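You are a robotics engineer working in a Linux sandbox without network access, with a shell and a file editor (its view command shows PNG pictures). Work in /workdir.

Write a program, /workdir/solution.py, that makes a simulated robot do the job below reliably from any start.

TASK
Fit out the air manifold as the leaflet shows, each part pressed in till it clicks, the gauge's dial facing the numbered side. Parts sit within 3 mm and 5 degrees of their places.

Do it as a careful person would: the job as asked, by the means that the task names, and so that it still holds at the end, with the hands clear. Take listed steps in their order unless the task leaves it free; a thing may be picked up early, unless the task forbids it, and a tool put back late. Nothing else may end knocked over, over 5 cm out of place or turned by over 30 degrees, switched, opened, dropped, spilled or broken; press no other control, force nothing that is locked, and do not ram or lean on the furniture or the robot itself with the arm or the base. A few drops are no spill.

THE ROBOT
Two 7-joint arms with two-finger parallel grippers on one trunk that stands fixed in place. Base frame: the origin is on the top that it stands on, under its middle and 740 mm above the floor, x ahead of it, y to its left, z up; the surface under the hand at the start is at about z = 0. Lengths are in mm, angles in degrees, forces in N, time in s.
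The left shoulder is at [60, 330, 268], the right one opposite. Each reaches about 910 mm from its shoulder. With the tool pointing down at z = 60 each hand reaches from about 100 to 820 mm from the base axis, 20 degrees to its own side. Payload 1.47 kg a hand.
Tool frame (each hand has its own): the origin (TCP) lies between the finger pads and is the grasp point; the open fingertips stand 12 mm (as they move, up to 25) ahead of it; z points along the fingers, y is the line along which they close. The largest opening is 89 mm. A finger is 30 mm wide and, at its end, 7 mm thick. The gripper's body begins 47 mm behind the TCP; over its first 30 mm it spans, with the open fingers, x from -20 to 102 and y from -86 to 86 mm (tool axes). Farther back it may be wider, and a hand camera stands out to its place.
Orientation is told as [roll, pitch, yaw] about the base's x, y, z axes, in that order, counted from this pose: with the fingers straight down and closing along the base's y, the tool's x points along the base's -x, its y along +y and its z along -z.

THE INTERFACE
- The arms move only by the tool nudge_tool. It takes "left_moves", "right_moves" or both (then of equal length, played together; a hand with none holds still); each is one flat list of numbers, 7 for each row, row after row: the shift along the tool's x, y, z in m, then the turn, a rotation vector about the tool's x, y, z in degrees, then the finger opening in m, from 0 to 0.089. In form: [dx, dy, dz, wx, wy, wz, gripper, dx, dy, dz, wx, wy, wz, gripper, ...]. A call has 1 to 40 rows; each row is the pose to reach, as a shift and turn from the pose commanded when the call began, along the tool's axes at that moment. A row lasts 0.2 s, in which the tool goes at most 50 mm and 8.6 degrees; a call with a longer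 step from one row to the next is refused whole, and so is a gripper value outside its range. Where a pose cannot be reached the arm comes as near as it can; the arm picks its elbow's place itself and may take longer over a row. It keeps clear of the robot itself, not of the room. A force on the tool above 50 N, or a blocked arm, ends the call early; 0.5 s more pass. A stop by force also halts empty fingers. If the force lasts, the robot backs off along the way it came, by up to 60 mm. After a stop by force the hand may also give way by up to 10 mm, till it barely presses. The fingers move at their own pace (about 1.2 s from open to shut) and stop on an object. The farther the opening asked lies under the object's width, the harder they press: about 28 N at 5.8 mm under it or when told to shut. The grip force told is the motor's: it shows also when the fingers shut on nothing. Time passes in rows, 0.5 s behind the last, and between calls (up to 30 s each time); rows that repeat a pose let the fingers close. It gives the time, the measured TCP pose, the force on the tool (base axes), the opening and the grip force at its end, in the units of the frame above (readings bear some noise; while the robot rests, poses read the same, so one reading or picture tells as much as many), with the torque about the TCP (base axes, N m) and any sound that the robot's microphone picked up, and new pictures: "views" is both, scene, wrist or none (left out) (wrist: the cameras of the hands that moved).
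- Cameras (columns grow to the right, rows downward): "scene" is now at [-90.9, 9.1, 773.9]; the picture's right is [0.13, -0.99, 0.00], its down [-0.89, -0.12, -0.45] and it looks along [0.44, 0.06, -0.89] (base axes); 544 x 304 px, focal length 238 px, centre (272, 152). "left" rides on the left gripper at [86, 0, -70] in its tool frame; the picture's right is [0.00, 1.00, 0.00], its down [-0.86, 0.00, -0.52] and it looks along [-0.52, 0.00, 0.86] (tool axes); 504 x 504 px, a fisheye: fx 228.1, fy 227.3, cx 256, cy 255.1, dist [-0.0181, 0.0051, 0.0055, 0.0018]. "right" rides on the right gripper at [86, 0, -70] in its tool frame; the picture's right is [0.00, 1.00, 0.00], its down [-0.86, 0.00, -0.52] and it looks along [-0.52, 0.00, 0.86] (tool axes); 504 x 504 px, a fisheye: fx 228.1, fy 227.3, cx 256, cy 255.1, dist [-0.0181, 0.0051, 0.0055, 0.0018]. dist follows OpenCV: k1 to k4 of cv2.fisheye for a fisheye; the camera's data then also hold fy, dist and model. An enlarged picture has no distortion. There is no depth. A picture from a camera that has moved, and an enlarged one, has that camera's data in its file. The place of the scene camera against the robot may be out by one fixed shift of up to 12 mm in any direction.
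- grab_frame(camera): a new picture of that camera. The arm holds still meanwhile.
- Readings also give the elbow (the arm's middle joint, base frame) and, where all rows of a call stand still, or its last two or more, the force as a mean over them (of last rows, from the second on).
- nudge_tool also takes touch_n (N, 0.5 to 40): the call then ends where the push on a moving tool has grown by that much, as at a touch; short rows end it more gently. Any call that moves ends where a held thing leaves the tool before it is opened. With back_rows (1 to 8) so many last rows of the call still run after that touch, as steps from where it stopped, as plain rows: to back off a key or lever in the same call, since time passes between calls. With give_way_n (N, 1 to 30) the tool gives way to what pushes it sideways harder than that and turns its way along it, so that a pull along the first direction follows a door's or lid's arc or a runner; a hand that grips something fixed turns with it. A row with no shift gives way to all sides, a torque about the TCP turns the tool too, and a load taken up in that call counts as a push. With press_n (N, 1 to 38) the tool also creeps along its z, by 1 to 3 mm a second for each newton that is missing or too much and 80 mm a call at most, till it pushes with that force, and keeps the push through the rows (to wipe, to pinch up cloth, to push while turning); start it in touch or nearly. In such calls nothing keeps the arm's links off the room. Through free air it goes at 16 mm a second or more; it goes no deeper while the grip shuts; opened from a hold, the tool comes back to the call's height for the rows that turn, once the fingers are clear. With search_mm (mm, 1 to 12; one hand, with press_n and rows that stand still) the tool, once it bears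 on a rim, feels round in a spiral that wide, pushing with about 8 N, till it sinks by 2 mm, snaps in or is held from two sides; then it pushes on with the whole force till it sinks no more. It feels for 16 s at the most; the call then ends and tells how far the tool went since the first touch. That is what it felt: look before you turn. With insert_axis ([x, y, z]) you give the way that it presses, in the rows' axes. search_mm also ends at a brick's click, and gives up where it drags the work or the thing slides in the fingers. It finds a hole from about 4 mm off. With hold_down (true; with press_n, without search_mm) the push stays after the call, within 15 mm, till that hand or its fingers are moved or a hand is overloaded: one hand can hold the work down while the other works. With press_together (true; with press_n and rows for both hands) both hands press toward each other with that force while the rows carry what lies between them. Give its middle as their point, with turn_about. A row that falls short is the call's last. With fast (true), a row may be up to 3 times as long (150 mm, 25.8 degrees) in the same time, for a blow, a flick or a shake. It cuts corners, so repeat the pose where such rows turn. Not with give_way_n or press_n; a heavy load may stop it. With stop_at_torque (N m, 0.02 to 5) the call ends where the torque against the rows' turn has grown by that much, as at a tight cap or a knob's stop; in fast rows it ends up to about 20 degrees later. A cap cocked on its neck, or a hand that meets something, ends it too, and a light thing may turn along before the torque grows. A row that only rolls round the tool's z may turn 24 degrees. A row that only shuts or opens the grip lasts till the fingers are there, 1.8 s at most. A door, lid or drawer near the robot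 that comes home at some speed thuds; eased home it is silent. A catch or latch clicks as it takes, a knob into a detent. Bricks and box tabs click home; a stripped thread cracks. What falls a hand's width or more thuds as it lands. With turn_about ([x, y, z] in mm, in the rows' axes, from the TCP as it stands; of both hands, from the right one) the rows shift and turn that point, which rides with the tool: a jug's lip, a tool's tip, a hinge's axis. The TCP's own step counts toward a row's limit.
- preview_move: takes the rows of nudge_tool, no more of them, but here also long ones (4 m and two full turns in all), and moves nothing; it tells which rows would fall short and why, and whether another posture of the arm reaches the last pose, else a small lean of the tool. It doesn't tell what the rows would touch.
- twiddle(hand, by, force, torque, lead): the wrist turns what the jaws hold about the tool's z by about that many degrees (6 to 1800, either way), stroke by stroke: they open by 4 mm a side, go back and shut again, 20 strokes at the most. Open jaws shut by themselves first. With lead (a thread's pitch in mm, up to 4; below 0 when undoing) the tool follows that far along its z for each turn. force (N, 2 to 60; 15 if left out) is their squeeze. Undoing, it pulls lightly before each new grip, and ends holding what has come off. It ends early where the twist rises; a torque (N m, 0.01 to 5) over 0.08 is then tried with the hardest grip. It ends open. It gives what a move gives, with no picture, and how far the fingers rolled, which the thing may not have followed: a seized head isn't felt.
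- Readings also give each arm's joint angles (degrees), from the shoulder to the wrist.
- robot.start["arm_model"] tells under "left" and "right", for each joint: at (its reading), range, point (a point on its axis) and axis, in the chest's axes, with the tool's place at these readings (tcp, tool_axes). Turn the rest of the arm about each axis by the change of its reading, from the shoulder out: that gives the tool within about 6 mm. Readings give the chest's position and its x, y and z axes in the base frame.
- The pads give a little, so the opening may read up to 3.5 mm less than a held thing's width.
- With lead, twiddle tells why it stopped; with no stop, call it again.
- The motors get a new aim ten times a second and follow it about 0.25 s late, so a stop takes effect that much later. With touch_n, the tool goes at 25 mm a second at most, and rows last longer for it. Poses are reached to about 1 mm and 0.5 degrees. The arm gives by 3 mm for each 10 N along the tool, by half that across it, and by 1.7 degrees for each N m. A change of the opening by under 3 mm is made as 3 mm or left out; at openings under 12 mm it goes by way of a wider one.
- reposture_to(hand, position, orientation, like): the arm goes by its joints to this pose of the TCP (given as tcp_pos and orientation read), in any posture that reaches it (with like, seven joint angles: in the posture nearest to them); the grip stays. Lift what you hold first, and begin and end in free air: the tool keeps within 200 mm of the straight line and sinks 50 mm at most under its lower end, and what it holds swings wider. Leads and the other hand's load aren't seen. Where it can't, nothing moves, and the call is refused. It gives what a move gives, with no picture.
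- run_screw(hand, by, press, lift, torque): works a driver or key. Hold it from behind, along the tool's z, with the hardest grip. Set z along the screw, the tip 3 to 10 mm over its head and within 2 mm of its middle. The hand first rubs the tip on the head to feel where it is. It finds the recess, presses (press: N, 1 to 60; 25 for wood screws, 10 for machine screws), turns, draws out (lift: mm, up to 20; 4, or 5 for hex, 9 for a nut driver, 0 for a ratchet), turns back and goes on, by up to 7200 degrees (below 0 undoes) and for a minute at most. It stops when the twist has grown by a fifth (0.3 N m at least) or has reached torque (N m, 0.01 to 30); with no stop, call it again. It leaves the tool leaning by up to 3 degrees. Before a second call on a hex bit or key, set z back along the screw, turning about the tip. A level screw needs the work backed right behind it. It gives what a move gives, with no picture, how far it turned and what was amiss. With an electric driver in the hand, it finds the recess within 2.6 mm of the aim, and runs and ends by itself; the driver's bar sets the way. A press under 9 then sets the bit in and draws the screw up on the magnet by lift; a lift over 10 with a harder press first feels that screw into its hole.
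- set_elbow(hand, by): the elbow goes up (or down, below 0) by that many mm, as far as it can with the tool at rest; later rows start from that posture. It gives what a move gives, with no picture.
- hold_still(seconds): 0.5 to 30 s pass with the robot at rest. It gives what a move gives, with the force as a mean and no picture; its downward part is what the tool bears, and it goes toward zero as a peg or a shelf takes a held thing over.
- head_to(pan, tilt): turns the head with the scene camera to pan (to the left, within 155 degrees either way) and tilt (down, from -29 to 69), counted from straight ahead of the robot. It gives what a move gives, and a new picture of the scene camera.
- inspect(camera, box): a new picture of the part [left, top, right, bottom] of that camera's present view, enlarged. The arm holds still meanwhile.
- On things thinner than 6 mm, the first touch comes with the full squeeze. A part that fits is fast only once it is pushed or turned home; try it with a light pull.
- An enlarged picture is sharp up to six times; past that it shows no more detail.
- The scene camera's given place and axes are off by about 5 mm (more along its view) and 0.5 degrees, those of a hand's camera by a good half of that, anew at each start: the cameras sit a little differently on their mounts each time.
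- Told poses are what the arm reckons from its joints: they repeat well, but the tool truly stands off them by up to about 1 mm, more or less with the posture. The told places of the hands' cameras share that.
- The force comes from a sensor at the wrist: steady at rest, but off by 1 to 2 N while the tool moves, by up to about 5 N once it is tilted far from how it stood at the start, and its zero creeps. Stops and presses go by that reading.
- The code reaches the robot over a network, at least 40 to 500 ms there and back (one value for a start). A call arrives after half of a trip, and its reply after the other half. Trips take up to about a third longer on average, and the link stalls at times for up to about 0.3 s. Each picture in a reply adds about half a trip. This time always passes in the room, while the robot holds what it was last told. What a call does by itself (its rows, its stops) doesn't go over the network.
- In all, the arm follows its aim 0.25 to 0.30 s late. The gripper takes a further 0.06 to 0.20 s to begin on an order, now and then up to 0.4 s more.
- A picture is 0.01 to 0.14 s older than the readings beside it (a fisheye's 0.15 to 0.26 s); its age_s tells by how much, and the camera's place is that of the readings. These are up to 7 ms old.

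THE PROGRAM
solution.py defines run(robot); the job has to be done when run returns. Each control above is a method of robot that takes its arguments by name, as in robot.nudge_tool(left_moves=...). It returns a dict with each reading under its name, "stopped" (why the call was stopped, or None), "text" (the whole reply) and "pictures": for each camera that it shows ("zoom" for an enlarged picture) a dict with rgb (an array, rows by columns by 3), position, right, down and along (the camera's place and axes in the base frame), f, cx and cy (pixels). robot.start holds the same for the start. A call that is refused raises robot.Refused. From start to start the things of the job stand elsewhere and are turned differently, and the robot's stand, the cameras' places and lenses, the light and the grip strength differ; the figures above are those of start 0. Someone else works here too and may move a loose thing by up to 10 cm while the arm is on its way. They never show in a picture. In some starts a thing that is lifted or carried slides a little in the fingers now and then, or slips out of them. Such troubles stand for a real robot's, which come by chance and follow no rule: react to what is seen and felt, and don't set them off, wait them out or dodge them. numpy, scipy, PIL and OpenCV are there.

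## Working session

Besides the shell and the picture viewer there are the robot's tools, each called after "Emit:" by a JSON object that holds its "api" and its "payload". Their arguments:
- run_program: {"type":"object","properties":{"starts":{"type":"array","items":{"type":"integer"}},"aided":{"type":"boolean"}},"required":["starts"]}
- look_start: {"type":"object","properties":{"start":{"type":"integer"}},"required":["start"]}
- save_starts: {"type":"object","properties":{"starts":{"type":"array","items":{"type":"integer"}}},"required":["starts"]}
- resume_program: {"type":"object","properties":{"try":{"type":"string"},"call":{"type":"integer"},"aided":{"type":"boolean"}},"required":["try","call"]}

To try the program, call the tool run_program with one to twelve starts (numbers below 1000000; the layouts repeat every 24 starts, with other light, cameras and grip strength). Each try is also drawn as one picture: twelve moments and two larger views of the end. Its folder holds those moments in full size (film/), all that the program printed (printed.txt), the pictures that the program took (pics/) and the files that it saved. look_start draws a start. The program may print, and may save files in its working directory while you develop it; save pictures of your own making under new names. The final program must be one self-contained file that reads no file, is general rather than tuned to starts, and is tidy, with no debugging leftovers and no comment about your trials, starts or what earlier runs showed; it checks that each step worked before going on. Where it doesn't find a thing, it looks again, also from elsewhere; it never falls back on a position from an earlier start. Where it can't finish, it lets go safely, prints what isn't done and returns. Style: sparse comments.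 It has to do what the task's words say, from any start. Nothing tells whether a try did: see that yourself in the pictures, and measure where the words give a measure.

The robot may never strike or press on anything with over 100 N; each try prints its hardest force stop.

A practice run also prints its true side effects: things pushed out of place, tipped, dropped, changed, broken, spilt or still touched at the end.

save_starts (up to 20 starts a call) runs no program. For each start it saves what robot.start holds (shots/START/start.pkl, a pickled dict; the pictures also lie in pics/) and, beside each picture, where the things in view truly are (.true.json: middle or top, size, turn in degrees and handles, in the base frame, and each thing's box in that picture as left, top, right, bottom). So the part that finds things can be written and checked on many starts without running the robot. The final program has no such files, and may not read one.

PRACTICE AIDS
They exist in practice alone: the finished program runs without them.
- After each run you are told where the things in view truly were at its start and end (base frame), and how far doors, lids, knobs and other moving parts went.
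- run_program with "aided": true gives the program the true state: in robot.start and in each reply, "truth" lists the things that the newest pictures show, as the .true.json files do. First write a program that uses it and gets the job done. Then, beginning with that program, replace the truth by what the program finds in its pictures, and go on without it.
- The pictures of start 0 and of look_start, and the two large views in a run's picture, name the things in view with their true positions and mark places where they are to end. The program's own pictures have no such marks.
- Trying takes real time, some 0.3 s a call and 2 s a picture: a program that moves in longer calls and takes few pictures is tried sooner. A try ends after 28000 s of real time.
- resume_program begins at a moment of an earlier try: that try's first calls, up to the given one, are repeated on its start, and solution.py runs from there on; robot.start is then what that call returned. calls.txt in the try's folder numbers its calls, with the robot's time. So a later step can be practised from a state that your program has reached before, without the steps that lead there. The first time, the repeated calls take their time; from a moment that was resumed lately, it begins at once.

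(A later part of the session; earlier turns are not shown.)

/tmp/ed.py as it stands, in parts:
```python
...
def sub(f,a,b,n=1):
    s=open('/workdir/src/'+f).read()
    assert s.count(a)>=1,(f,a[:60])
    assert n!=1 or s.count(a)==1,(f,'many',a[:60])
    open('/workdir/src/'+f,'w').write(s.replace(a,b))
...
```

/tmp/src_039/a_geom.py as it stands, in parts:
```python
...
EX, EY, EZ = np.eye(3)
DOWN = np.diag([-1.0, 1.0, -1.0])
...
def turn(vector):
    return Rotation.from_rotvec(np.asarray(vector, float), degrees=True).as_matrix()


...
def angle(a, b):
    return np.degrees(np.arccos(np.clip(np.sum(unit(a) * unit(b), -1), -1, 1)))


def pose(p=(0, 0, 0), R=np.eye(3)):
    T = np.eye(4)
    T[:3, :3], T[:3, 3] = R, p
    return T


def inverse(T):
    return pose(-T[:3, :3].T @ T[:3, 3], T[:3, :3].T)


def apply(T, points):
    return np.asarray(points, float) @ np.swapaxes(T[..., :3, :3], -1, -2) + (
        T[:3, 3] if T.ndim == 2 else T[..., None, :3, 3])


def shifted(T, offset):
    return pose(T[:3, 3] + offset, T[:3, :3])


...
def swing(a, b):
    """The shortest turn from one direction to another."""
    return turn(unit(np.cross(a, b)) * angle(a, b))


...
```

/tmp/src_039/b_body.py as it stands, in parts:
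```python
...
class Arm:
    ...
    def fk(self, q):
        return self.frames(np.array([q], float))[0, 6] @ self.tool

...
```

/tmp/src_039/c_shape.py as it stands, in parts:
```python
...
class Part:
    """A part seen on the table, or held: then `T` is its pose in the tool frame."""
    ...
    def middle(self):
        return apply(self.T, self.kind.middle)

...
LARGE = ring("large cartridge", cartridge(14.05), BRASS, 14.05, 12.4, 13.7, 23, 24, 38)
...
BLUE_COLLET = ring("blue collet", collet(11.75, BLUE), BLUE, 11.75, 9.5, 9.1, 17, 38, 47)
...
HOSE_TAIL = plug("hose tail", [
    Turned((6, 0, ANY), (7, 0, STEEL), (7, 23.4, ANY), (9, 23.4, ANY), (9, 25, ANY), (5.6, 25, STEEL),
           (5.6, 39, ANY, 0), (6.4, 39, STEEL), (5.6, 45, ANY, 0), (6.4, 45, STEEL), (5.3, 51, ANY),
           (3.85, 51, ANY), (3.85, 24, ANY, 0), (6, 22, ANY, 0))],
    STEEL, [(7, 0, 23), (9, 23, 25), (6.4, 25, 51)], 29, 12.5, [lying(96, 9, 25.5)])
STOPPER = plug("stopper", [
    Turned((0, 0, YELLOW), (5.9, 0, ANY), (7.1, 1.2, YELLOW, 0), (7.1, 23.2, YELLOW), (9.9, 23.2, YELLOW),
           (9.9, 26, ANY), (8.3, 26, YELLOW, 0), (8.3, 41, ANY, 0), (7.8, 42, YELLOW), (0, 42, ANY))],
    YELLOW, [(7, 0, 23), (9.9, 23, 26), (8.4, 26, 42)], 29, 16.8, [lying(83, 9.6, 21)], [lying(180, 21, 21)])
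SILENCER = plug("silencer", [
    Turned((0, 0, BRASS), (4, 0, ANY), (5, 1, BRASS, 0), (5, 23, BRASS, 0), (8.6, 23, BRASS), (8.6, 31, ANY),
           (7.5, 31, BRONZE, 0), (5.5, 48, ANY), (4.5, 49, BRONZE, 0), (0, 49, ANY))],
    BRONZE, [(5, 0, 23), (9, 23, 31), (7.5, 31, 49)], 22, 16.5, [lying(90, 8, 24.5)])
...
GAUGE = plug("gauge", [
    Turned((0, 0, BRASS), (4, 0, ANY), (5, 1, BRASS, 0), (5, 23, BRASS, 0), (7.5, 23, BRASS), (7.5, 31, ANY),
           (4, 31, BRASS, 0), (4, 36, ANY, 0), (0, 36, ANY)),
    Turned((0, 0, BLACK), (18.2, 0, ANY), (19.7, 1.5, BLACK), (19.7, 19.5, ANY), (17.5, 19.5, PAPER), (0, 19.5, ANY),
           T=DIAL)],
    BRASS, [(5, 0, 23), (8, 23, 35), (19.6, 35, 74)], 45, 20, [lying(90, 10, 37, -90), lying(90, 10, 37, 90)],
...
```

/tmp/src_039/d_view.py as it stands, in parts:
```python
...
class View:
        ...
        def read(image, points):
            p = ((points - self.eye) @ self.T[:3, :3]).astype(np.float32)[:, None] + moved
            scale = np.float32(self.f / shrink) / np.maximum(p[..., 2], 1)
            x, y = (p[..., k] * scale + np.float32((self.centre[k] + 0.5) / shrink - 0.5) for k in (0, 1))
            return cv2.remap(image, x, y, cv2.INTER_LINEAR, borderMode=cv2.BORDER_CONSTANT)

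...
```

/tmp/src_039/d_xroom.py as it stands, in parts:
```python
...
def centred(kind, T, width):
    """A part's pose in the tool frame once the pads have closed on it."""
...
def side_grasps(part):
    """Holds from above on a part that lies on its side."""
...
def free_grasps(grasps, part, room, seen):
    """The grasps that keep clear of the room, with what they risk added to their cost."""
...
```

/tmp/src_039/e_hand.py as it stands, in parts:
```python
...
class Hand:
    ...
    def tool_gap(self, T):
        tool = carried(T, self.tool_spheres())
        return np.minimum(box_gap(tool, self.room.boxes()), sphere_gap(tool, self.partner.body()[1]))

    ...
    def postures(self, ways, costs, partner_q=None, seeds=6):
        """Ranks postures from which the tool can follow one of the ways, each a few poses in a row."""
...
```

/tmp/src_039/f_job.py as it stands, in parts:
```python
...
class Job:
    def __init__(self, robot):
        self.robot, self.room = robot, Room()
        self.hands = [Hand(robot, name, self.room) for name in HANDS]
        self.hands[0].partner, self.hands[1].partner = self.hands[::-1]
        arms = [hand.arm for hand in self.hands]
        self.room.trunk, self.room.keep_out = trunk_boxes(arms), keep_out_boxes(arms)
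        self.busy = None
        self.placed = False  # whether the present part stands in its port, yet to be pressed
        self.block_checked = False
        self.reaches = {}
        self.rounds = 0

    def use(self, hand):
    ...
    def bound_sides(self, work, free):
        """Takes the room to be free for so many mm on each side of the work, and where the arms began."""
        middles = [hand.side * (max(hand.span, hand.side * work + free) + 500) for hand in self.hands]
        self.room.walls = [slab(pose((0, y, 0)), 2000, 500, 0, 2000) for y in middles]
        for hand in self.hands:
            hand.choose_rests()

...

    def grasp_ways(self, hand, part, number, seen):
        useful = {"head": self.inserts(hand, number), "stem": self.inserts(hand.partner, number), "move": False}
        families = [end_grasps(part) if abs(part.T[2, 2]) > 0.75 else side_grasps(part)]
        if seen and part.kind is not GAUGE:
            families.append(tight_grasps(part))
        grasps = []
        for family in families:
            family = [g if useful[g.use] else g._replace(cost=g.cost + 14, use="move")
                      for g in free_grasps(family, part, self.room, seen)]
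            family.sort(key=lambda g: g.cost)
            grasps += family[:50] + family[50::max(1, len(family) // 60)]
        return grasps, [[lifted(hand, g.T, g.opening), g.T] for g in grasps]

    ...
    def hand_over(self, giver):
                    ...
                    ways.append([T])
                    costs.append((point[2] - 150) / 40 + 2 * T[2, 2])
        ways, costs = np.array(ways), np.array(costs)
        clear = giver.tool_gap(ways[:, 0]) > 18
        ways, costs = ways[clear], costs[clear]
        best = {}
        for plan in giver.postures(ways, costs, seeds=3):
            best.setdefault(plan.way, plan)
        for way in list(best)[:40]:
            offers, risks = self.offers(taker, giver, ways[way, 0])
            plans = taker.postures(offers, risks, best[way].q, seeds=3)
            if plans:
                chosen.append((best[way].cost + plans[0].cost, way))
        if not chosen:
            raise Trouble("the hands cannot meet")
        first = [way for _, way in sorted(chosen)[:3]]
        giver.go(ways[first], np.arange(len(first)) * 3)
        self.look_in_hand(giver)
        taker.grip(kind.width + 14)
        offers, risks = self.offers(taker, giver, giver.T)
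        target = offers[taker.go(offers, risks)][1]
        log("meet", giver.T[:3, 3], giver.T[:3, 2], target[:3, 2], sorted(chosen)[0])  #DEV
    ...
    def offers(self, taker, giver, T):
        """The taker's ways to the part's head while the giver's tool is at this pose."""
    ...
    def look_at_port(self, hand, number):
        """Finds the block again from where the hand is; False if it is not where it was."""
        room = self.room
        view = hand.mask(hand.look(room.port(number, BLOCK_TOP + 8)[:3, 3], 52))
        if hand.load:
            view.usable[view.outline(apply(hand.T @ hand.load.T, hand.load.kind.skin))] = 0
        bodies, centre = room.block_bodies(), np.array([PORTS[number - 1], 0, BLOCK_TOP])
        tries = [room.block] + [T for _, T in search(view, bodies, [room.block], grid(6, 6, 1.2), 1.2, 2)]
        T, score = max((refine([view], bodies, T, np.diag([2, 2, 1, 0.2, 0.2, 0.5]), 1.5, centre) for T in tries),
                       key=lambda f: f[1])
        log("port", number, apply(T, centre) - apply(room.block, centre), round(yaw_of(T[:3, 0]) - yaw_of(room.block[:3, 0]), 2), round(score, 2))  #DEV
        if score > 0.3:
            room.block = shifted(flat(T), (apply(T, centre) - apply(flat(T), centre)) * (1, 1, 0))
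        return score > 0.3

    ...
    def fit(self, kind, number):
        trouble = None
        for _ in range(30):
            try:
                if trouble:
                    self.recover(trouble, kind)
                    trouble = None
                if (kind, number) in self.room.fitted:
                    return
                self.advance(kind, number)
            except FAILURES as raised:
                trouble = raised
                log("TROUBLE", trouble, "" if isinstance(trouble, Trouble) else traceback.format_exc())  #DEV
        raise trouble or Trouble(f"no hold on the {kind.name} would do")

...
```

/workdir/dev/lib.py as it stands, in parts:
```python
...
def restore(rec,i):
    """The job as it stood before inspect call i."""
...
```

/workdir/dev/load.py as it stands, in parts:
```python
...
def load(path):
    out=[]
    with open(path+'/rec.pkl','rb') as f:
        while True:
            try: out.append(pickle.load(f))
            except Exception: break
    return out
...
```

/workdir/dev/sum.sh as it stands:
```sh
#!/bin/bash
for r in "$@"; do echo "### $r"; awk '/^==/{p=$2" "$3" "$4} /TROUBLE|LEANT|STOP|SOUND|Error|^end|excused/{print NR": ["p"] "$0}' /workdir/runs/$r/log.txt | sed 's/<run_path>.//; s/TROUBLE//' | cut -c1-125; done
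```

View /tmp/b.png

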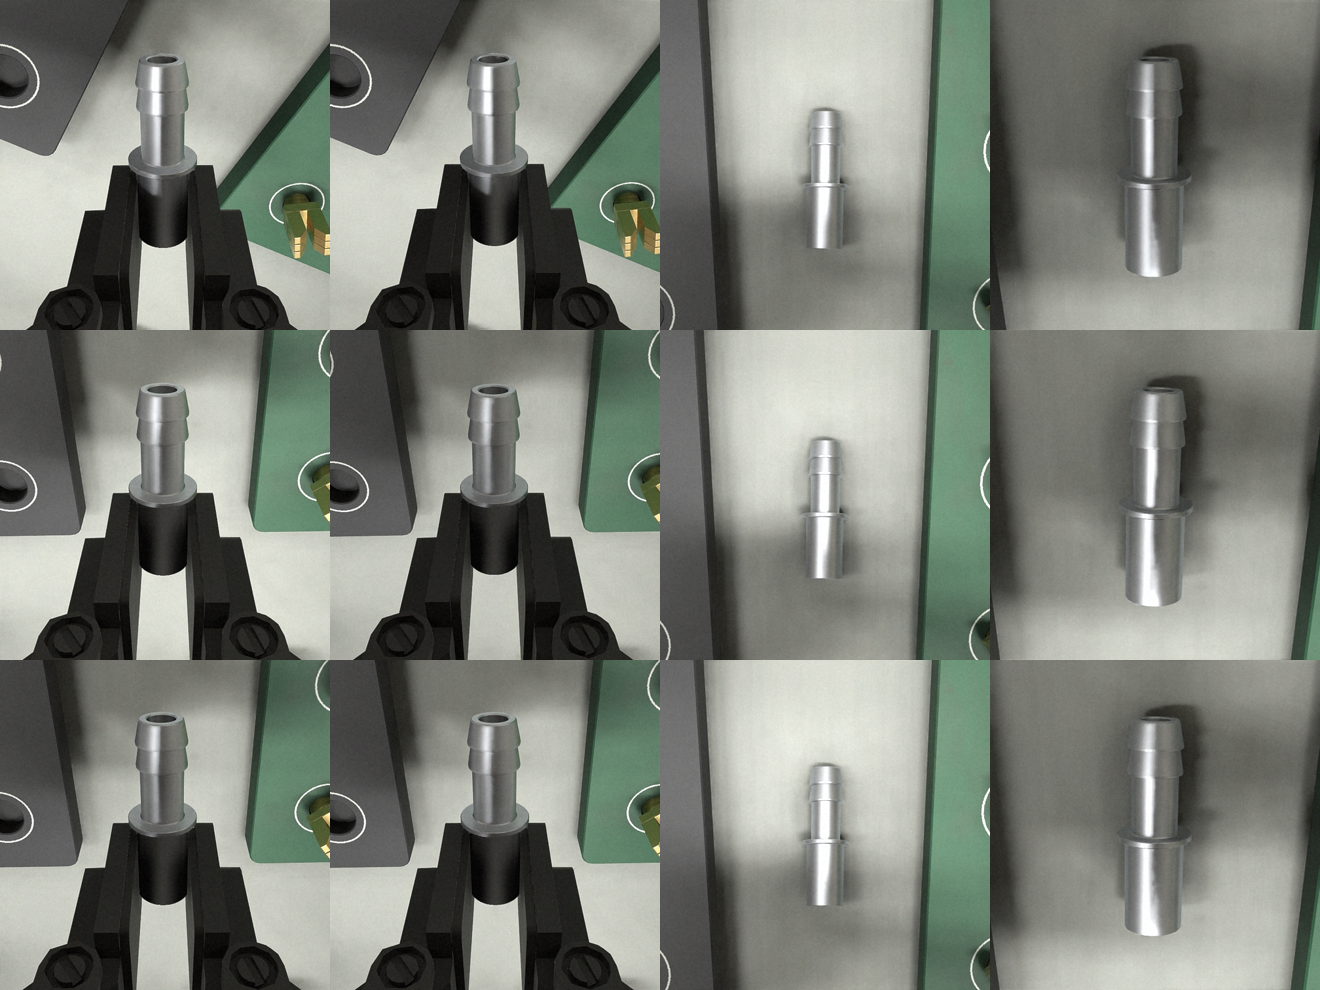

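```bash
cd /workdir && cat dev/lib.py | head -70; cat > /tmp/t1.py <<'E'
exec(open('/workdir/dev/lib.py').read())
rec=load('runs/039_start60')
idx=[i for i,r in enumerate(rec) if r[0]=='inspect']
job,hand,view=restore(rec,idx[-3])
L,R=job.hands
for kind in (HOSE_TAIL,STOPPER,SILENCER,GAUGE,LARGE,BLUE_COLLET):
  for rest in kind.rests[:-1]+kind.upsets:
    part=Part(kind,shifted(rest,np.array([300,0,0.])))
    if abs(rest[2,2])>0.75: continue
    print(kind.name, np.round(rest[2,2],2))
    seen=set()
    for g in side_grasps(part):
        if g.use!='stem': continue
        H=centred(kind,inverse(g.T)@part.T,g.width)
        key=tuple(np.round(np.r_[H[:3,2]*100,H[:3,3]]).astype(int))
        if key in seen: continue
        seen.add(key)
        L.load=Part(kind,H); L.width=g.width-2
        T=pose((320,0,400),DOWN)
        ways,risks=job.offers(R,L,T)
        print('  ',key,round(g.cost,1),np.round(risks,1))
E
python3 /tmp/t1.py
```

```text
import sys; sys.path.insert(0,'/workdir/dev')
from load import *
src(globals())
def overlay(v,bodies,T,crop=None,zoom=1,im=None):
    f=features(bodies,T,v.eye); im=v.rgb if im is None else im
    c=v.project(f.edges.mean(0)); o=np.zeros(2)
    if crop:
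        o=np.round(c-crop); im=cv2.getRectSubPix(v.rgb,(2*crop,2*crop),tuple(o+crop-0.5))
    im=cv2.resize(im,None,fx=zoom,fy=zoom,interpolation=cv2.INTER_CUBIC)
    for u,s in zip(v.project(f.edges),v.sees(f.edges)):
        cv2.circle(im,tuple(np.round(((u-o+0.5)*zoom-0.5)*8).astype(int)),8,(0,255,0) if s else (255,0,255),-1,cv2.LINE_AA,3)
    return im
def log(*a): print(*a)
def true(*a): return ""
import traceback
KN={k.name:k for k in KINDS}
class Fake:
    class Refused(Exception): pass
    def __init__(s,rec,i=0): s.rec=rec; s.i=i; s.start=dec(rec[0][2])
    def __getattr__(s,n):
        def f(**k):
            s.i+=1
            if s.i>=len(s.rec) or s.rec[s.i][0]!=n: raise StopIteration(f'{s.i} wanted {n}')
            r=s.rec[s.i][2]
            if isinstance(r,str): raise s.Refused(r)
            return dec(r)
        return f
_jobs={}
def restore(rec,i):
    """The job as it stood before inspect call i."""
    if id(rec) not in _jobs: _jobs[id(rec)]=Job(Fake(rec))
    job=_jobs[id(rec)]; job.robot.i=i-1; s=rec[i][3]; r=job.room
    P=lambda p: p and Part(KN[p[0]],p[1],p[2])
    r.block,r.middle=s['block'],s['middle']; r.fitted=[(KN[k],n) for k,n in s['fitted']]; r.loose=[P(p) for p in s['loose']]
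    r.cards=[Box(*c) for c in s['cards']]; r.clutter=cv2.imdecode(s['clutter'],-1)>0
    if 'boards' in s: r.boards=[Box(*b) for b in s['boards']]
    for h in job.hands:
        h.__dict__.update(s['hands'][h.name]); h.load=P(h.load)
    hand=job.hands[HANDS.index(rec[i][1]['camera'])]
    return job,hand,View(dec(rec[i][2])['pictures']['zoom'],hand.T@hand.correction@inverse(hand.T),hand.tint)

def with_boards(rec):
    idx=[i for i,(n,k,r,s) in enumerate(rec) if n=='inspect' and not isinstance(r,str) and s['rounds']==1][:6]
    views=[]
    for i in idx:
        job,hand,v=restore(rec,i); views.append(hand.mask(v))
    job.room.first_views=views; job.room.note_boards(); job.bound_sides(job.room.middle,850)
    return job
hose tail -0.1
   (np.int64(99), np.int64(0), np.int64(10), np.int64(-4), np.int64(0), np.int64(18)) 0.0 [1.8 1.8 3. ]
   (np.int64(95), np.int64(0), np.int64(31), np.int64(-4), np.int64(0), np.int64(17)) 3.0 [0.  4.3 0.  3. ]
   (np.int64(99), np.int64(0), np.int64(10), np.int64(-4), np.int64(0), np.int64(19)) 4.7 [1.4 1.4 3. ]
   (np.int64(-99), np.int64(0), np.int64(10), np.int64(4), np.int64(0), np.int64(18)) 0.0 [0. 3. 0. 3.]
   (np.int64(-99), np.int64(0), np.int64(-10), np.int64(4), np.int64(0), np.int64(19)) 3.0 [0.  3.  0.  3.8]
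   (np.int64(-95), np.int64(0), np.int64(31), np.int64(4), np.int64(0), np.int64(17)) 3.0 [0. 3. 0. 3.]
   (np.int64(-99), np.int64(0), np.int64(10), np.int64(4), np.int64(0), np.int64(19)) 4.7 [0. 3. 0. 3.]
   (np.int64(99), np.int64(0), np.int64(10), np.int64(1), np.int64(0), np.int64(18)) 3.0 [1.1 1.1 3. ]
   (np.int64(95), np.int64(0), np.int64(31), np.int64(1), np.int64(0), np.int64(18)) 6.0 [0. 3. 0. 3.]
   (np.int64(99), np.int64(0), np.int64(10), np.int64(1), np.int64(0), np.int64(19)) 7.7 [0.8 0.8 3. ]
   (np.int64(-99), np.int64(0), np.int64(10), np.int64(-1), np.int64(0), np.int64(18)) 3.0 [0. 3. 0. 3.]
   (np.int64(-99), np.int64(0), np.int64(-10), np.int64(-1), np.int64(0), np.int64(18)) 6.0 [0. 3. 0. 3.]
   (np.int64(-95), np.int64(0), np.int64(31), np.int64(-1), np.int64(0), np.int64(18)) 6.0 [0.  3.1 0.  3.1]
   (np.int64(-99), np.int64(0), np.int64(10), np.int64(-1), np.int64(0), np.int64(19)) 7.7 [0. 3. 0. 3.]
stopper 0.12
   (np.int64(100), np.int64(0), np.int64(9), np.int64(-5), np.int64(0), np.int64(22)) 3.0 [1.9 1.9 3. ]
   (np.int64(-99), np.int64(0), np.int64(-12), np.int64(4), np.int64(0), np.int64(20)) 0.0 [0.  3.  0.  4.4]
   (np.int64(-95), np.int64(0), np.int64(-33), np.int64(3), np.int64(0), np.int64(23)) 3.0 [3.5 3.  3.5]
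   (np.int64(-100), np.int64(0), np.int64(9), np.int64(5), np.int64(0), np.int64(22)) 3.0 [0. 3. 0. 3.]
   (np.int64(-99), np.int64(0), np.int64(-12), np.int64(4), np.int64(0), np.int64(24)) 4.7 [0.  3.  0.  4.1]
   (np.int64(-99), np.int64(0), np.int64(-12), np.int64(4), np.int64(0), np.int64(23)) 6.2 [0.  3.  0.  4.1]
   (np.int64(100), np.int64(0), np.int64(9), np.int64(0), np.int64(0), np.int64(23)) 6.0 [1. 1. 3.]
   (np.int64(-99), np.int64(0), np.int64(-12), np.int64(-1), np.int64(0), np.int64(20)) 3.0 [0. 3. 0. 3.]
   (np.int64(-95), np.int64(0), np.int64(-33), np.int64(-2), np.int64(0), np.int64(22)) 6.0 [2.5 3.  2.5]
   (np.int64(-100), np.int64(0), np.int64(9), np.int64(0), np.int64(0), np.int64(23)) 6.0 [0. 3. 0. 3.]
   (np.int64(-99), np.int64(0), np.int64(-12), np.int64(-1), np.int64(0), np.int64(24)) 7.7 [0. 3. 0. 3.]
   (np.int64(-99), np.int64(0), np.int64(-12), np.int64(-1), np.int64(0), np.int64(23)) 9.2 [0. 3. 0. 3.]
silencer 0.0
   (np.int64(100), np.int64(0), np.int64(0), np.int64(-3), np.int64(0), np.int64(19)) 0.0 [6.6 6.6 5.2]
   (np.int64(98), np.int64(0), np.int64(21), np.int64(-4), np.int64(0), np.int64(21)) 3.0 [ 0.  10.1  0.   3. ]
   (np.int64(100), np.int64(0), np.int64(0), np.int64(-3), np.int64(0), np.int64(22)) 4.7 [5.3 5.3 4.3]
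   (np.int64(-100), np.int64(0), np.int64(0), np.int64(3), np.int64(0), np.int64(19)) 0.0 [0. 3. 0. 3.]
   (np.int64(-98), np.int64(0), np.int64(-21), np.int64(2), np.int64(0), np.int64(22)) 3.0 [0.3 3.  0.3 9.3]
   (np.int64(-98), np.int64(0), np.int64(21), np.int64(4), np.int64(0), np.int64(21)) 3.0 [0. 3. 0. 3.]
   (np.int64(-100), np.int64(0), np.int64(0), np.int64(3), np.int64(0), np.int64(22)) 4.7 [0. 3. 0. 3.]
   (np.int64(100), np.int64(0), np.int64(0), np.int64(2), np.int64(0), np.int64(19)) 3.0 [6.2 6.2 4.1]
   (np.int64(98), np.int64(0), np.int64(21), np.int64(1), np.int64(0), np.int64(22)) 6.0 [0.  8.6 0.  3. ]
   (np.int64(100), np.int64(0), np.int64(0), np.int64(2), np.int64(0), np.int64(22)) 7.7 [5.  5.  3.2]
   (np.int64(-100), np.int64(0), np.int64(0), np.int64(-2), np.int64(0), np.int64(19)) 3.0 [0. 3. 0. 3.]
   (np.int64(-98), np.int64(0), np.int64(-21), np.int64(-3), np.int64(0), np.int64(21)) 6.0 [0.  3.  0.  7.7]
   (np.int64(-98), np.int64(0), np.int64(21), np.int64(-1), np.int64(0), np.int64(22)) 6.0 [0.5 3.  0.5 3. ]
   (np.int64(-100), np.int64(0), np.int64(0), np.int64(-2), np.int64(0), np.int64(22)) 7.7 [0. 3. 0. 3.]
gauge 0.0
   (np.int64(100), np.int64(0), np.int64(0), np.int64(-4), np.int64(0), np.int64(18)) 0.0 [4.4 4.4]
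   (np.int64(98), np.int64(0), np.int64(21), np.int64(-4), np.int64(0), np.int64(19)) 3.0 [0. 0.]
   (np.int64(100), np.int64(0), np.int64(0), np.int64(-4), np.int64(0), np.int64(21)) 4.7 [3. 3.]
   (np.int64(100), np.int64(0), np.int64(0), np.int64(-4), np.int64(0), np.int64(20)) 6.2 [3.1 3.1]
   (np.int64(-100), np.int64(0), np.int64(0), np.int64(4), np.int64(0), np.int64(18)) 0.0 [0. 0.]
   (np.int64(-98), np.int64(0), np.int64(-21), np.int64(4), np.int64(0), np.int64(20)) 3.0 [0. 0.]
   (np.int64(-98), np.int64(0), np.int64(21), np.int64(4), np.int64(0), np.int64(19)) 3.0 [6.8 6.8]
   (np.int64(-100), np.int64(0), np.int64(0), np.int64(4), np.int64(0), np.int64(21)) 4.7 [0. 0.]
   (np.int64(-100), np.int64(0), np.int64(0), np.int64(4), np.int64(0), np.int64(20)) 6.2 [0. 0.]
   (np.int64(100), np.int64(0), np.int64(0), np.int64(1), np.int64(0), np.int64(18)) 3.0 [3.4 3.4]
   (np.int64(98), np.int64(0), np.int64(21), np.int64(1), np.int64(0), np.int64(20)) 6.0 [0. 0.]
   (np.int64(100), np.int64(0), np.int64(0), np.int64(1), np.int64(0), np.int64(21)) 7.7 [2.1 2.1]
   (np.int64(100), np.int64(0), np.int64(0), np.int64(1), np.int64(0), np.int64(20)) 9.2 [2.2 2.2]
   (np.int64(-100), np.int64(0), np.int64(0), np.int64(-1), np.int64(0), np.int64(18)) 3.0 [0. 0.]
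   (np.int64(-98), np.int64(0), np.int64(-21), np.int64(-1), np.int64(0), np.int64(19)) 6.0 [0. 0.]
   (np.int64(-98), np.int64(0), np.int64(21), np.int64(-1), np.int64(0), np.int64(20)) 6.0 []
   (np.int64(-100), np.int64(0), np.int64(0), np.int64(-1), np.int64(0), np.int64(21)) 7.7 [0. 0.]
   (np.int64(-100), np.int64(0), np.int64(0), np.int64(-1), np.int64(0), np.int64(20)) 9.2 [0. 0.]
gauge 0.0
   (np.int64(100), np.int64(0), np.int64(0), np.int64(-4), np.int64(0), np.int64(18)) 0.0 [4.4 4.4]
   (np.int64(98), np.int64(0), np.int64(21), np.int64(-4), np.int64(0), np.int64(19)) 3.0 [0. 0.]
   (np.int64(100), np.int64(0), np.int64(0), np.int64(-4), np.int64(0), np.int64(21)) 4.7 [3. 3.]
   (np.int64(100), np.int64(0), np.int64(0), np.int64(-4), np.int64(0), np.int64(20)) 6.2 [3.1 3.1]
   (np.int64(-100), np.int64(0), np.int64(0), np.int64(4), np.int64(0), np.int64(18)) 0.0 [0. 0.]
   (np.int64(-98), np.int64(0), np.int64(-21), np.int64(4), np.int64(0), np.int64(20)) 3.0 [0. 0.]
   (np.int64(-98), np.int64(0), np.int64(21), np.int64(4), np.int64(0), np.int64(19)) 3.0 [6.8 6.8]
   (np.int64(-100), np.int64(0), np.int64(0), np.int64(4), np.int64(0), np.int64(21)) 4.7 [0. 0.]
   (np.int64(-100), np.int64(0), np.int64(0), np.int64(4), np.int64(0), np.int64(20)) 6.2 [0. 0.]
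   (np.int64(100), np.int64(0), np.int64(0), np.int64(1), np.int64(0), np.int64(18)) 3.0 [3.4 3.4]
   (np.int64(98), np.int64(0), np.int64(21), np.int64(1), np.int64(0), np.int64(20)) 6.0 [0. 0.]
   (np.int64(100), np.int64(0), np.int64(0), np.int64(1), np.int64(0), np.int64(21)) 7.7 [2.1 2.1]
   (np.int64(100), np.int64(0), np.int64(0), np.int64(1), np.int64(0), np.int64(20)) 9.2 [2.2 2.2]
   (np.int64(-100), np.int64(0), np.int64(0), np.int64(-1), np.int64(0), np.int64(18)) 3.0 [0. 0.]
   (np.int64(-98), np.int64(0), np.int64(-21), np.int64(-1), np.int64(0), np.int64(19)) 6.0 [0. 0.]
   (np.int64(-98), np.int64(0), np.int64(21), np.int64(-1), np.int64(0), np.int64(20)) 6.0 []
   (np.int64(-100), np.int64(0), np.int64(0), np.int64(-1), np.int64(0), np.int64(21)) 7.7 [0. 0.]
   (np.int64(-100), np.int64(0), np.int64(0), np.int64(-1), np.int64(0), np.int64(20)) 9.2 [0. 0.]
gauge 0.29
   (np.int64(-96), np.int64(0), np.int64(-29), np.int64(4), np.int64(0), np.int64(22)) 0.0 [0.  2.8]
   (np.int64(-87), np.int64(0), np.int64(-48), np.int64(2), np.int64(0), np.int64(26)) 3.0 [0.]
   (np.int64(-100), np.int64(0), np.int64(-9), np.int64(5), np.int64(0), np.int64(24)) 3.0 [0. 0.]
   (np.int64(-96), np.int64(0), np.int64(-28), np.int64(4), np.int64(0), np.int64(26)) 4.7 [0.  2.4]
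   (np.int64(-96), np.int64(0), np.int64(-29), np.int64(-1), np.int64(0), np.int64(22)) 3.0 [0.  1.2]
   (np.int64(-87), np.int64(0), np.int64(-48), np.int64(-2), np.int64(0), np.int64(25)) 6.0 [0.]
   (np.int64(-100), np.int64(0), np.int64(-9), np.int64(1), np.int64(0), np.int64(26)) 6.0 [0. 0.]
   (np.int64(-96), np.int64(0), np.int64(-28), np.int64(-1), np.int64(0), np.int64(26)) 7.7 [0.  0.8]
gauge 0.29
   (np.int64(-96), np.int64(0), np.int64(-29), np.int64(4), np.int64(0), np.int64(22)) 0.0 [2.8 0. ]
   (np.int64(-87), np.int64(0), np.int64(-48), np.int64(2), np.int64(0), np.int64(26)) 3.0 [0.]
   (np.int64(-100), np.int64(0), np.int64(-9), np.int64(5), np.int64(0), np.int64(24)) 3.0 [0. 0.]
   (np.int64(-96), np.int64(0), np.int64(-28), np.int64(4), np.int64(0), np.int64(26)) 4.7 [2.4 0. ]
   (np.int64(-96), np.int64(0), np.int64(-29), np.int64(-1), np.int64(0), np.int64(22)) 3.0 [1.2 0. ]
   (np.int64(-87), np.int64(0), np.int64(-48), np.int64(-2), np.int64(0), np.int64(25)) 6.0 [0.]
   (np.int64(-100), np.int64(0), np.int64(-9), np.int64(1), np.int64(0), np.int64(26)) 6.0 [0. 0.]
   (np.int64(-96), np.int64(0), np.int64(-28), np.int64(-1), np.int64(0), np.int64(26)) 7.7 [0.8 0. ]
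large cartridge 0.12
   (np.int64(100), np.int64(0), np.int64(9), np.int64(5), np.int64(0), np.int64(19)) 3.0 [5.2 5.2 3. ]
   (np.int64(-99), np.int64(0), np.int64(-12), np.int64(-5), np.int64(0), np.int64(18)) 0.0 [0.  3.  0.  6.3]
   (np.int64(-95), np.int64(0), np.int64(-33), np.int64(-5), np.int64(0), np.int64(17)) 3.0 [6.9 3.  6.9]
   (np.int64(-100), np.int64(0), np.int64(9), np.int64(-5), np.int64(0), np.int64(19)) 3.0 [0. 3. 0. 3.]
   (np.int64(-99), np.int64(0), np.int64(-12), np.int64(-5), np.int64(0), np.int64(20)) 4.7 [0.  3.  0.  6.1]
   (np.int64(100), np.int64(0), np.int64(9), np.int64(10), np.int64(0), np.int64(20)) 6.0 [4.3 4.3 3. ]
   (np.int64(-99), np.int64(0), np.int64(-12), np.int64(-10), np.int64(0), np.int64(18)) 3.0 [0.  3.  0.  4.7]
   (np.int64(-95), np.int64(0), np.int64(-33), np.int64(-10), np.int64(0), np.int64(16)) 6.0 [5.8 3.  5.8]
   (np.int64(-100), np.int64(0), np.int64(9), np.int64(-10), np.int64(0), np.int64(20)) 6.0 [0. 3. 0. 3.]
   (np.int64(-99), np.int64(0), np.int64(-12), np.int64(-10), np.int64(0), np.int64(20)) 7.7 [0.  3.  0.  4.4]
blue collet 0.12
   (np.int64(100), np.int64(0), np.int64(9), np.int64(10), np.int64(0), np.int64(22)) 3.0 [3.9 3.9 3. ]
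   (np.int64(-99), np.int64(0), np.int64(-12), np.int64(-10), np.int64(0), np.int64(18)) 0.0 [0.  3.  0.  6.2]
   (np.int64(-95), np.int64(0), np.int64(-33), np.int64(-10), np.int64(0), np.int64(17)) 3.0 [5.8 3.  5.8]
   (np.int64(-100), np.int64(0), np.int64(9), np.int64(-10), np.int64(0), np.int64(22)) 3.0 [0. 3. 0. 3.]
   (np.int64(-99), np.int64(0), np.int64(-12), np.int64(-10), np.int64(0), np.int64(21)) 4.7 [0.  3.  0.  5.9]
   (np.int64(100), np.int64(0), np.int64(9), np.int64(15), np.int64(0), np.int64(23)) 6.0 [3.1 3.1 3. ]
   (np.int64(-99), np.int64(0), np.int64(-12), np.int64(-15), np.int64(0), np.int64(18)) 3.0 [0.  3.  0.  4.6]
   (np.int64(-95), np.int64(0), np.int64(-33), np.int64(-14), np.int64(0), np.int64(16)) 6.0 [4.8 3.  4.8]
   (np.int64(-100), np.int64(0), np.int64(9), np.int64(-15), np.int64(0), np.int64(23)) 6.0 [0. 3. 0. 3.]
   (np.int64(-99), np.int64(0), np.int64(-12), np.int64(-15), np.int64(0), np.int64(22)) 7.7 [0.  3.  0.  4.3]
   (np.int64(-99), np.int64(0), np.int64(-12), np.int64(-15), np.int64(0), np.int64(21)) 9.2 [0.  3.  0.  4.3]
```

Emit:
{"api": "run_program", "payload": {"starts": [18], "aided": true}}

```text
start 18: the program ran to its end; ended at 1314 s after 795 calls; force stops 0; side effects: none; picture: runs/041_start18/film.png
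truly, at the start (base frame, mm): red manifold block middle [316.0, 364.0, 19.0], turned -93.0 degrees; large brass cartridge middle [163.0, 416.0, 12.0], turned -68.0 degrees; blue release collet middle [181.0, 68.0, 9.0], turned -113.0 degrees; large brass cartridge middle [439.0, 391.0, 12.0], turned 18.0 degrees; blue release collet middle [417.0, 337.0, 9.0], turned -25.0 degrees; small brass cartridge middle [442.0, 610.0, 12.0], turned -56.0 degrees; orange release collet middle [226.0, 671.0, 9.0], turned 93.0 degrees; large brass cartridge middle [123.0, 572.0, 12.0], turned 114.0 degrees; blue release collet middle [453.0, 178.0, 9.0], turned -107.0 degrees; small brass cartridge middle [411.0, 529.0, 12.0], turned -23.0 degrees; orange release collet middle [406.0, 245.0, 9.0], turned 160.0 degrees; push-in hose tail middle [270.0, 84.0, 9.0], turned 92.0 degrees; push-in hose tail middle [459.0, 30.0, 9.0], turned 27.0 degrees; yellow blanking stopper middle [428.0, 456.0, 10.0], turned -67.0 degrees; sintered bronze silencer middle [149.0, 632.0, 8.0], turned -92.0 degrees; black pressure gauge middle [108.0, 210.0, 10.0], turned 95.0 degrees
truly, at the end (base frame, mm): red manifold block middle [316.0, 364.0, 19.0], turned -93.0 degrees; large brass cartridge middle [320.0, 441.0, 36.0], turned 140.0 degrees; blue release collet middle [318.0, 402.0, 47.0], turned -85.0 degrees; large brass cartridge middle [318.0, 402.0, 36.0], turned 62.0 degrees; blue release collet middle [320.0, 441.0, 47.0], turned -73.0 degrees; small brass cartridge middle [312.0, 282.0, 36.0], turned -118.0 degrees; orange release collet middle [316.0, 362.0, 47.0], turned 92.0 degrees; large brass cartridge middle [314.0, 322.0, 36.0], turned 66.0 degrees; blue release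 collet middle [314.0, 322.0, 47.0], turned -155.0 degrees; small brass cartridge middle [316.0, 362.0, 36.0], turned -115.0 degrees; orange release collet middle [312.0, 282.0, 47.0], turned -145.0 degrees; push-in hose tail middle [320.0, 441.0, 58.0], turned 165.0 degrees; push-in hose tail middle [314.0, 322.0, 58.0], turned 165.0 degrees; yellow blanking stopper middle [318.0, 402.0, 53.0], turned 177.0 degrees; sintered bronze silencer middle [312.0, 282.0, 57.0], turned 175.0 degrees; black pressure gauge middle [316.0, 362.0, 69.0], turned -93.0 degrees
```

```bash
cd /workdir && dev/sum.sh 041_start18 | cut -c1-200; sed -n '/== hose tail 1/,$p' runs/041_start18/log.txt | grep -E "==|meet|grasp|TROUBLE|excused|in hand" | cut -c1-200
```

```text
### 041_start18
30: [large cartridge 1]    excused: Refusal: reposture_to was refused: it found no way there; nothing moved
34: [large cartridge 1]    excused: Refusal: reposture_to was refused: it found no way there; nothing moved
161: [orange collet 3]  the orange collet is not between the fingers 
165: [orange collet 3]  the orange collet is not where it was seen 
288: [hose tail 4]  the hose tail is not where it was seen 
346: [gauge 3 1079]  the gauge has moved 
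381: [gauge 3 1079] end 1214 1314.2 795
== hose tail 1 638 702.2 410
grasp right stem 0.0 24.0 2.7
in hand hose tail [0.1 1.2 1.2] [-0.  -0.2  0.3] 0.67 [43 43 21 44 34 43 43 43 42 42 42]
in hand hose tail [-0.8  0.1 -0.1] [ 0.  -0.2  0. ] 0.68 [46 45 28 45 46 46 45 45 43 34 36]
meet [268.   69.8 169.4] [ 0.1  0.1 -1. ] [-0.4 -0.9  0. ] (np.float64(2.0625493527883845), np.int64(102))
in hand hose tail [ 1.1 -0.1  0.2] [0.2 0.1 0. ] 0.61 [37 36 18 29 38 38 27 38 15 28  5]
in hand hose tail [-0.  0. -0.] [-0.  0.  0.] 0.61 [38 40 38 39 40 40 38 36 40 14 12]
== stopper 2 737 806.6 478
grasp left move 14.0 29.8 10.6
in hand stopper [-0.6  0.6  0.4] [ 0.   0.6 -0. ] 0.73 [23 20 46 41 50 50 14 17 18 13 19]
grasp right stem 0.0 24.0 -3.7
in hand stopper [-0.3  0.4  0.8] [-0.   0.1  0.5] 0.54 [-2  6  9 31 29  9  0 -2 -2 -1  4]
in hand stopper [ 0.8 -0.7  1.4] [-0.   0.2  0.2] 0.57 [26 29 22 22 25 33  6 11 21 22  8]
meet [342.8  75.  159.3] [ 0.6  0.  -0.8] [-0.4 -0.8 -0.4] (np.float64(1.581556585382623), np.int64(239))
in hand stopper [0.6 0.6 0.5] [-0.7 -0.1 -0. ] 0.64 [22 27 28 23 41 40 16 31 21 39 22]
in hand stopper [-0.1  0.2  0. ] [-0.2 -0.2  0. ] 0.65 [44 28 43 24 44 44 37 43 23 20 24]
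== hose tail 4 829 915.0 548
TROUBLE the hose tail is not where it was seen 
grasp right stem 4.8 24.0 3.4
in hand hose tail [-0.4  0.1  0.7] [ 0.  -0.3  0.7] 0.67 [-2  4 -4 -4 44  5 -8 -1 -5 -9 -7]
in hand hose tail [ 1.  -0.6  0.2] [-0.  -0.2 -0.1] 0.65 [40 25 19 39 30 39 41 26 16 20 15]
meet [336.9  70.6 152.7] [ 0.8  0.1 -0.6] [-0.4 -0.8 -0.4] (np.float64(1.9255870263644228), np.int64(218))
in hand hose tail [ 0.9  0.4 -0.5] [ 0.1  0.1 -0. ] 0.6 [37 31 32 22 37 36 36 26 27 20 22]
in hand hose tail [ 0.  0. -0.] [ 0.   0.1 -0. ] 0.59 [39 38 20 18 39 39 38 30  1  2  3]
== silencer 5 1000 1098.8 663
grasp left stem 0.0 20.0 -3.3
in hand silencer [-1.1  0.6  2.8] [-0.   0.8 -0.2] 0.6 [34 34 29 17 35 35 34 35 31 26 27]
in hand silencer [ 0.7 -1.1  0.1] [0.  0.1 0.4] 0.58 [33 34 16 34 28 27 25 34  9 21 18]
meet [263.2  23.  228.7] [ 0.5 -0.3 -0.9] [-0.4  0.8 -0.4] (np.float64(8.898916762906257), np.int64(100))
in hand silencer [-1.9  1.3  0.1] [-0.2  0.1 -0. ] 0.66 [35 28 40 11 14 16 13 13 18 11  7]
in hand silencer [0.5 0.  0. ] [0.  0.5 0. ] 0.64 [43 43 32 14 43 42 14  8  8 11 12]
== gauge 3 1079 1176.6 715
grasp right stem 4.9 20.0 3.8
TROUBLE the gauge has moved 
grasp right move 17.0 49.2 16.2
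in hand gauge [-0.4 -0.3  0.8] [ 2.3 -4.2  1.5] 0.7 [18 11 18  5 19 19 42 42 12  6  7]
grasp right stem 1.0 20.0 6.2
in hand gauge [-1.1 -0.4  0.8] [ 0.1 -0.  -0.2] 0.44 [13  7 18  4 20 20  6 11  3  6  9]
in hand gauge [-0.4  0.2  2.2] [ 0.8  4.1 -0.1] 0.4 [ 8  5  5  6  8  9  9  4 14  7  2]
meet [359.1 -34.5 168. ] [ 0. -0. -1.] [ 0.  -1.   0.1] (np.float64(1.3107854836889337), np.int64(178))
in hand gauge [ 3.8 -0.8  4.5] [-0.5  0.2 -0.1] 0.75 [ 41  40  16  28  13  24 -11 -11 -10 -11 -10]
in hand gauge [ 0.1  0.  -0.1] [-0.   0.1 -0.2] 0.74 [ 54  53  54  19  54  53   0  -8   7 -14 -15]
```

```bash
cd /workdir && cat > /tmp/t2.py <<'E'
exec(open('/workdir/dev/lib.py').read())
import time
def plan(self,giver):
    taker, kind = giver.partner, giver.load.kind
    stations = [(np.array([x, y, z], float), turn(EZ * azimuth) @ np.array([0, taker.side * np.cos(a), np.sin(a)]))
                for x in (280, 360) for y in (-90, 0, 90) for z in (150, 220) for azimuth in (-25, 0, 25)
                for a in np.radians((0, 25, 50))]
    ways, costs, chosen = [], [], []
    for point, axis in stations:
        R = swing(giver.load.T[:3, 2], axis)
        for roll in range(0, 360, 30):
            T = pose(R=turn(axis * roll) @ R)
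            T = shifted(T, point - apply(T, giver.load.middle()))
            if T[2, 2] < 0.1 and T[0, 2] > -0.45 and T[1, 2] * giver.side < 0.2:
                ways.append([T])
                costs.append((point[2] - 150) / 40 + 2 * T[2, 2])
    ways, costs = np.array(ways), np.array(costs)
    n0=len(ways)
    clear = giver.tool_gap(ways[:, 0]) > 18
    ways, costs = ways[clear], costs[clear]
    best = {}
    for plan in giver.postures(ways, costs, seeds=3):
        best.setdefault(plan.way, plan)
    no=0
    for k,way in enumerate(list(best)):
        offers, risks = self.offers(taker, giver, ways[way, 0])
        no+=len(offers)>0
        plans = taker.postures(offers, risks, best[way].q, seeds=3)
        if plans:
            chosen.append((round(best[way].cost + plans[0].cost,1), k))
    return n0,len(ways),len(best),no,len(chosen),sum(k<40 for _,k in chosen),[(float(a),b) for a,b in sorted(chosen)[:4]]
rec=load('runs/'+sys.argv[1])
idx=[i for i,r in enumerate(rec) if r[0]=='inspect']
job,hand,view=restore(rec,idx[-20])
job.bound_sides(job.room.middle,850)
print([ (np.round(c.low),np.round(c.high)) for c in job.room.cards[:3]])
for giver in job.hands:
  taker=giver.partner
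  taker.q=taker.rests[0]; taker.T=taker.arm.fk(taker.q); taker.load=None; taker.width=20
  giver.q=giver.rests[0]; giver.T=giver.arm.fk(giver.q)
  for kind in (HOSE_TAIL,):
    rest=kind.rests[0]
    part=Part(kind,shifted(rest,np.array([300,0,0.])))
    seen=set()
    for g in side_grasps(part):
        if g.use!='stem' or g.cost>3: continue
        H=centred(kind,inverse(g.T)@part.T,g.width)
        key=tuple(int(v) for v in np.round(np.r_[H[:3,2]*100,H[:3,3]]))
        if key in seen: continue
        seen.add(key)
        giver.load=Part(kind,H); giver.width=g.width-2
        t=time.time()
        print(giver.name,key,plan(job,giver),round(time.time()-t,1))
  giver.load=None
E
python3 /tmp/t2.py 041_start18
```

```text
[(array([ 441., -349.,  -99.]), array([749., -10., 263.])), (array([449., 213., -99.]), array([781., 666., 263.])), (array([ 509.,  765., -105.]), array([ 831., 1022.,  253.]))]
left (99, 0, 10, -4, 0, 18) (408, 360, 316, 253, 190, 5, [(6.0, 50), (6.6, 35), (6.6, 87), (6.9, 101)]) 3.6
left (95, 0, 31, -4, 0, 17) (408, 356, 293, 234, 177, 7, [(4.1, 23), (4.6, 40), (5.4, 41), (6.0, 37)]) 3.8
left (-99, 0, 10, 4, 0, 18) (396, 325, 284, 233, 180, 16, [(5.1, 30), (5.1, 44), (5.3, 32), (5.6, 49)]) 4.0
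left (-99, 0, -10, 4, 0, 19) (396, 338, 312, 258, 201, 18, [(5.1, 32), (5.2, 54), (5.4, 48), (5.5, 22)]) 4.0
left (-95, 0, 31, 4, 0, 17) (408, 321, 280, 215, 157, 11, [(4.5, 30), (4.7, 34), (5.7, 45), (6.3, 39)]) 3.8
left (99, 0, 10, 1, 0, 18) (408, 360, 312, 249, 186, 4, [(5.3, 49), (5.9, 34), (5.9, 84), (6.2, 96)]) 4.1
left (-99, 0, 10, -1, 0, 18) (396, 319, 273, 223, 172, 15, [(5.0, 43), (5.1, 42), (5.3, 32), (5.3, 34)]) 4.3
right (99, 0, 10, -4, 0, 18) (408, 334, 285, 285, 251, 28, [(4.5, 6), (4.9, 11), (5.3, 1), (5.3, 26)]) 4.3
right (95, 0, 31, -4, 0, 17) (408, 314, 242, 242, 214, 31, [(2.2, 3), (2.6, 4), (2.9, 6), (3.3, 1)]) 4.8
right (-99, 0, 10, 4, 0, 18) (396, 266, 212, 212, 184, 31, [(4.0, 21), (4.5, 1), (4.7, 28), (5.1, 13)]) 3.9
right (-99, 0, -10, 4, 0, 19) (396, 288, 256, 256, 228, 33, [(2.7, 1), (3.6, 7), (3.7, 22), (3.9, 12)]) 4.5
right (-95, 0, 31, 4, 0, 17) (408, 244, 200, 200, 172, 28, [(2.3, 1), (3.7, 4), (3.8, 2), (4.4, 3)]) 4.1
right (99, 0, 10, 1, 0, 18) (408, 328, 280, 280, 246, 28, [(4.2, 10), (4.5, 0), (4.7, 2), (4.7, 25)]) 4.2
right (-99, 0, 10, -1, 0, 18) (396, 256, 205, 205, 180, 31, [(4.1, 20), (4.5, 1), (4.6, 3), (4.7, 29)]) 3.6
```

```bash
cd /workdir && cat > /tmp/e9.py <<'E'
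exec(open('/workdir/dev/ed.py').read())
sub('f_job.py',"""        for way in list(best)[:40]:
            offers, risks = self.offers(taker, giver, ways[way, 0])
            plans = taker.postures(offers, risks, best[way].q, seeds=3)
            if plans:
                chosen.append((best[way].cost + plans[0].cost, way))
""","""        for way in best:
            offers, risks = self.offers(taker, giver, ways[way, 0])
            plans = taker.postures(offers, risks, best[way].q, seeds=3)
            if plans:
                chosen.append((best[way].cost + plans[0].cost, way))
            if len(chosen) == 30:
                break
""")
sub('f_job.py',"""        self.reaches = {}
""","""        self.reaches = {}
        self.bad_holds = []  # the hand, and the present part's axis in it, whenever that led nowhere
""")
sub('f_job.py',"""            family = [g if useful[g.use] else g._replace(cost=g.cost + 14, use="move")
                      for g in free_grasps(family, part, self.room, seen)]
""","""            family = [g._replace(cost=g.cost + self.distrust(hand, part.T[:3, 2] @ g.T[:3, :3])) if useful[g.use]
                      else g._replace(cost=g.cost + 14, use="move") for g in free_grasps(family, part, self.room, seen)]
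""")
sub('f_job.py',"""    def grasp_ways(self""","""    def distrust(self, hand, axis):
        \"\"\"The extra cost of a hold like those of the last two that failed.\"\"\"
        return 5 * sum(other is hand and angle(held, axis) < 30 for other, held in self.bad_holds[-2:])

    def grasp_ways(self""")
sub('f_job.py',"""        trouble = None
        for _ in range(30):""","""        trouble, self.bad_holds = None, []
        for _ in range(30):""")
sub('f_job.py',"""                if hand.load:
                    hand.load.use = "move"
""","""                if hand.load and hand.load.use != "move":
                    self.bad_holds.append((hand, hand.load.T[:3, 2]))
                    hand.load.use = "move"
""")
E
python3 /tmp/e9.py; python3 dev/final.py | grep -v "unused local"; ls runs | grep -E "^03[4-9]|^041" | while read r; do [ -f runs/$r/rec.pkl ] && echo -n "$r "; done
```

```text
unused globals {'run'}
stored only []
unused methods []
blank runs 0 lines 2213
034_start24 034_start25 034_start26 034_start27 034_start28 034_start29 034_start31 034_start32 034_start33 034_start34 036_start15 036_start17 038_start36 038_start37 038_start38 038_start39 038_start40 038_start41 039_start60 039_start62 039_start64 041_start18 
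```

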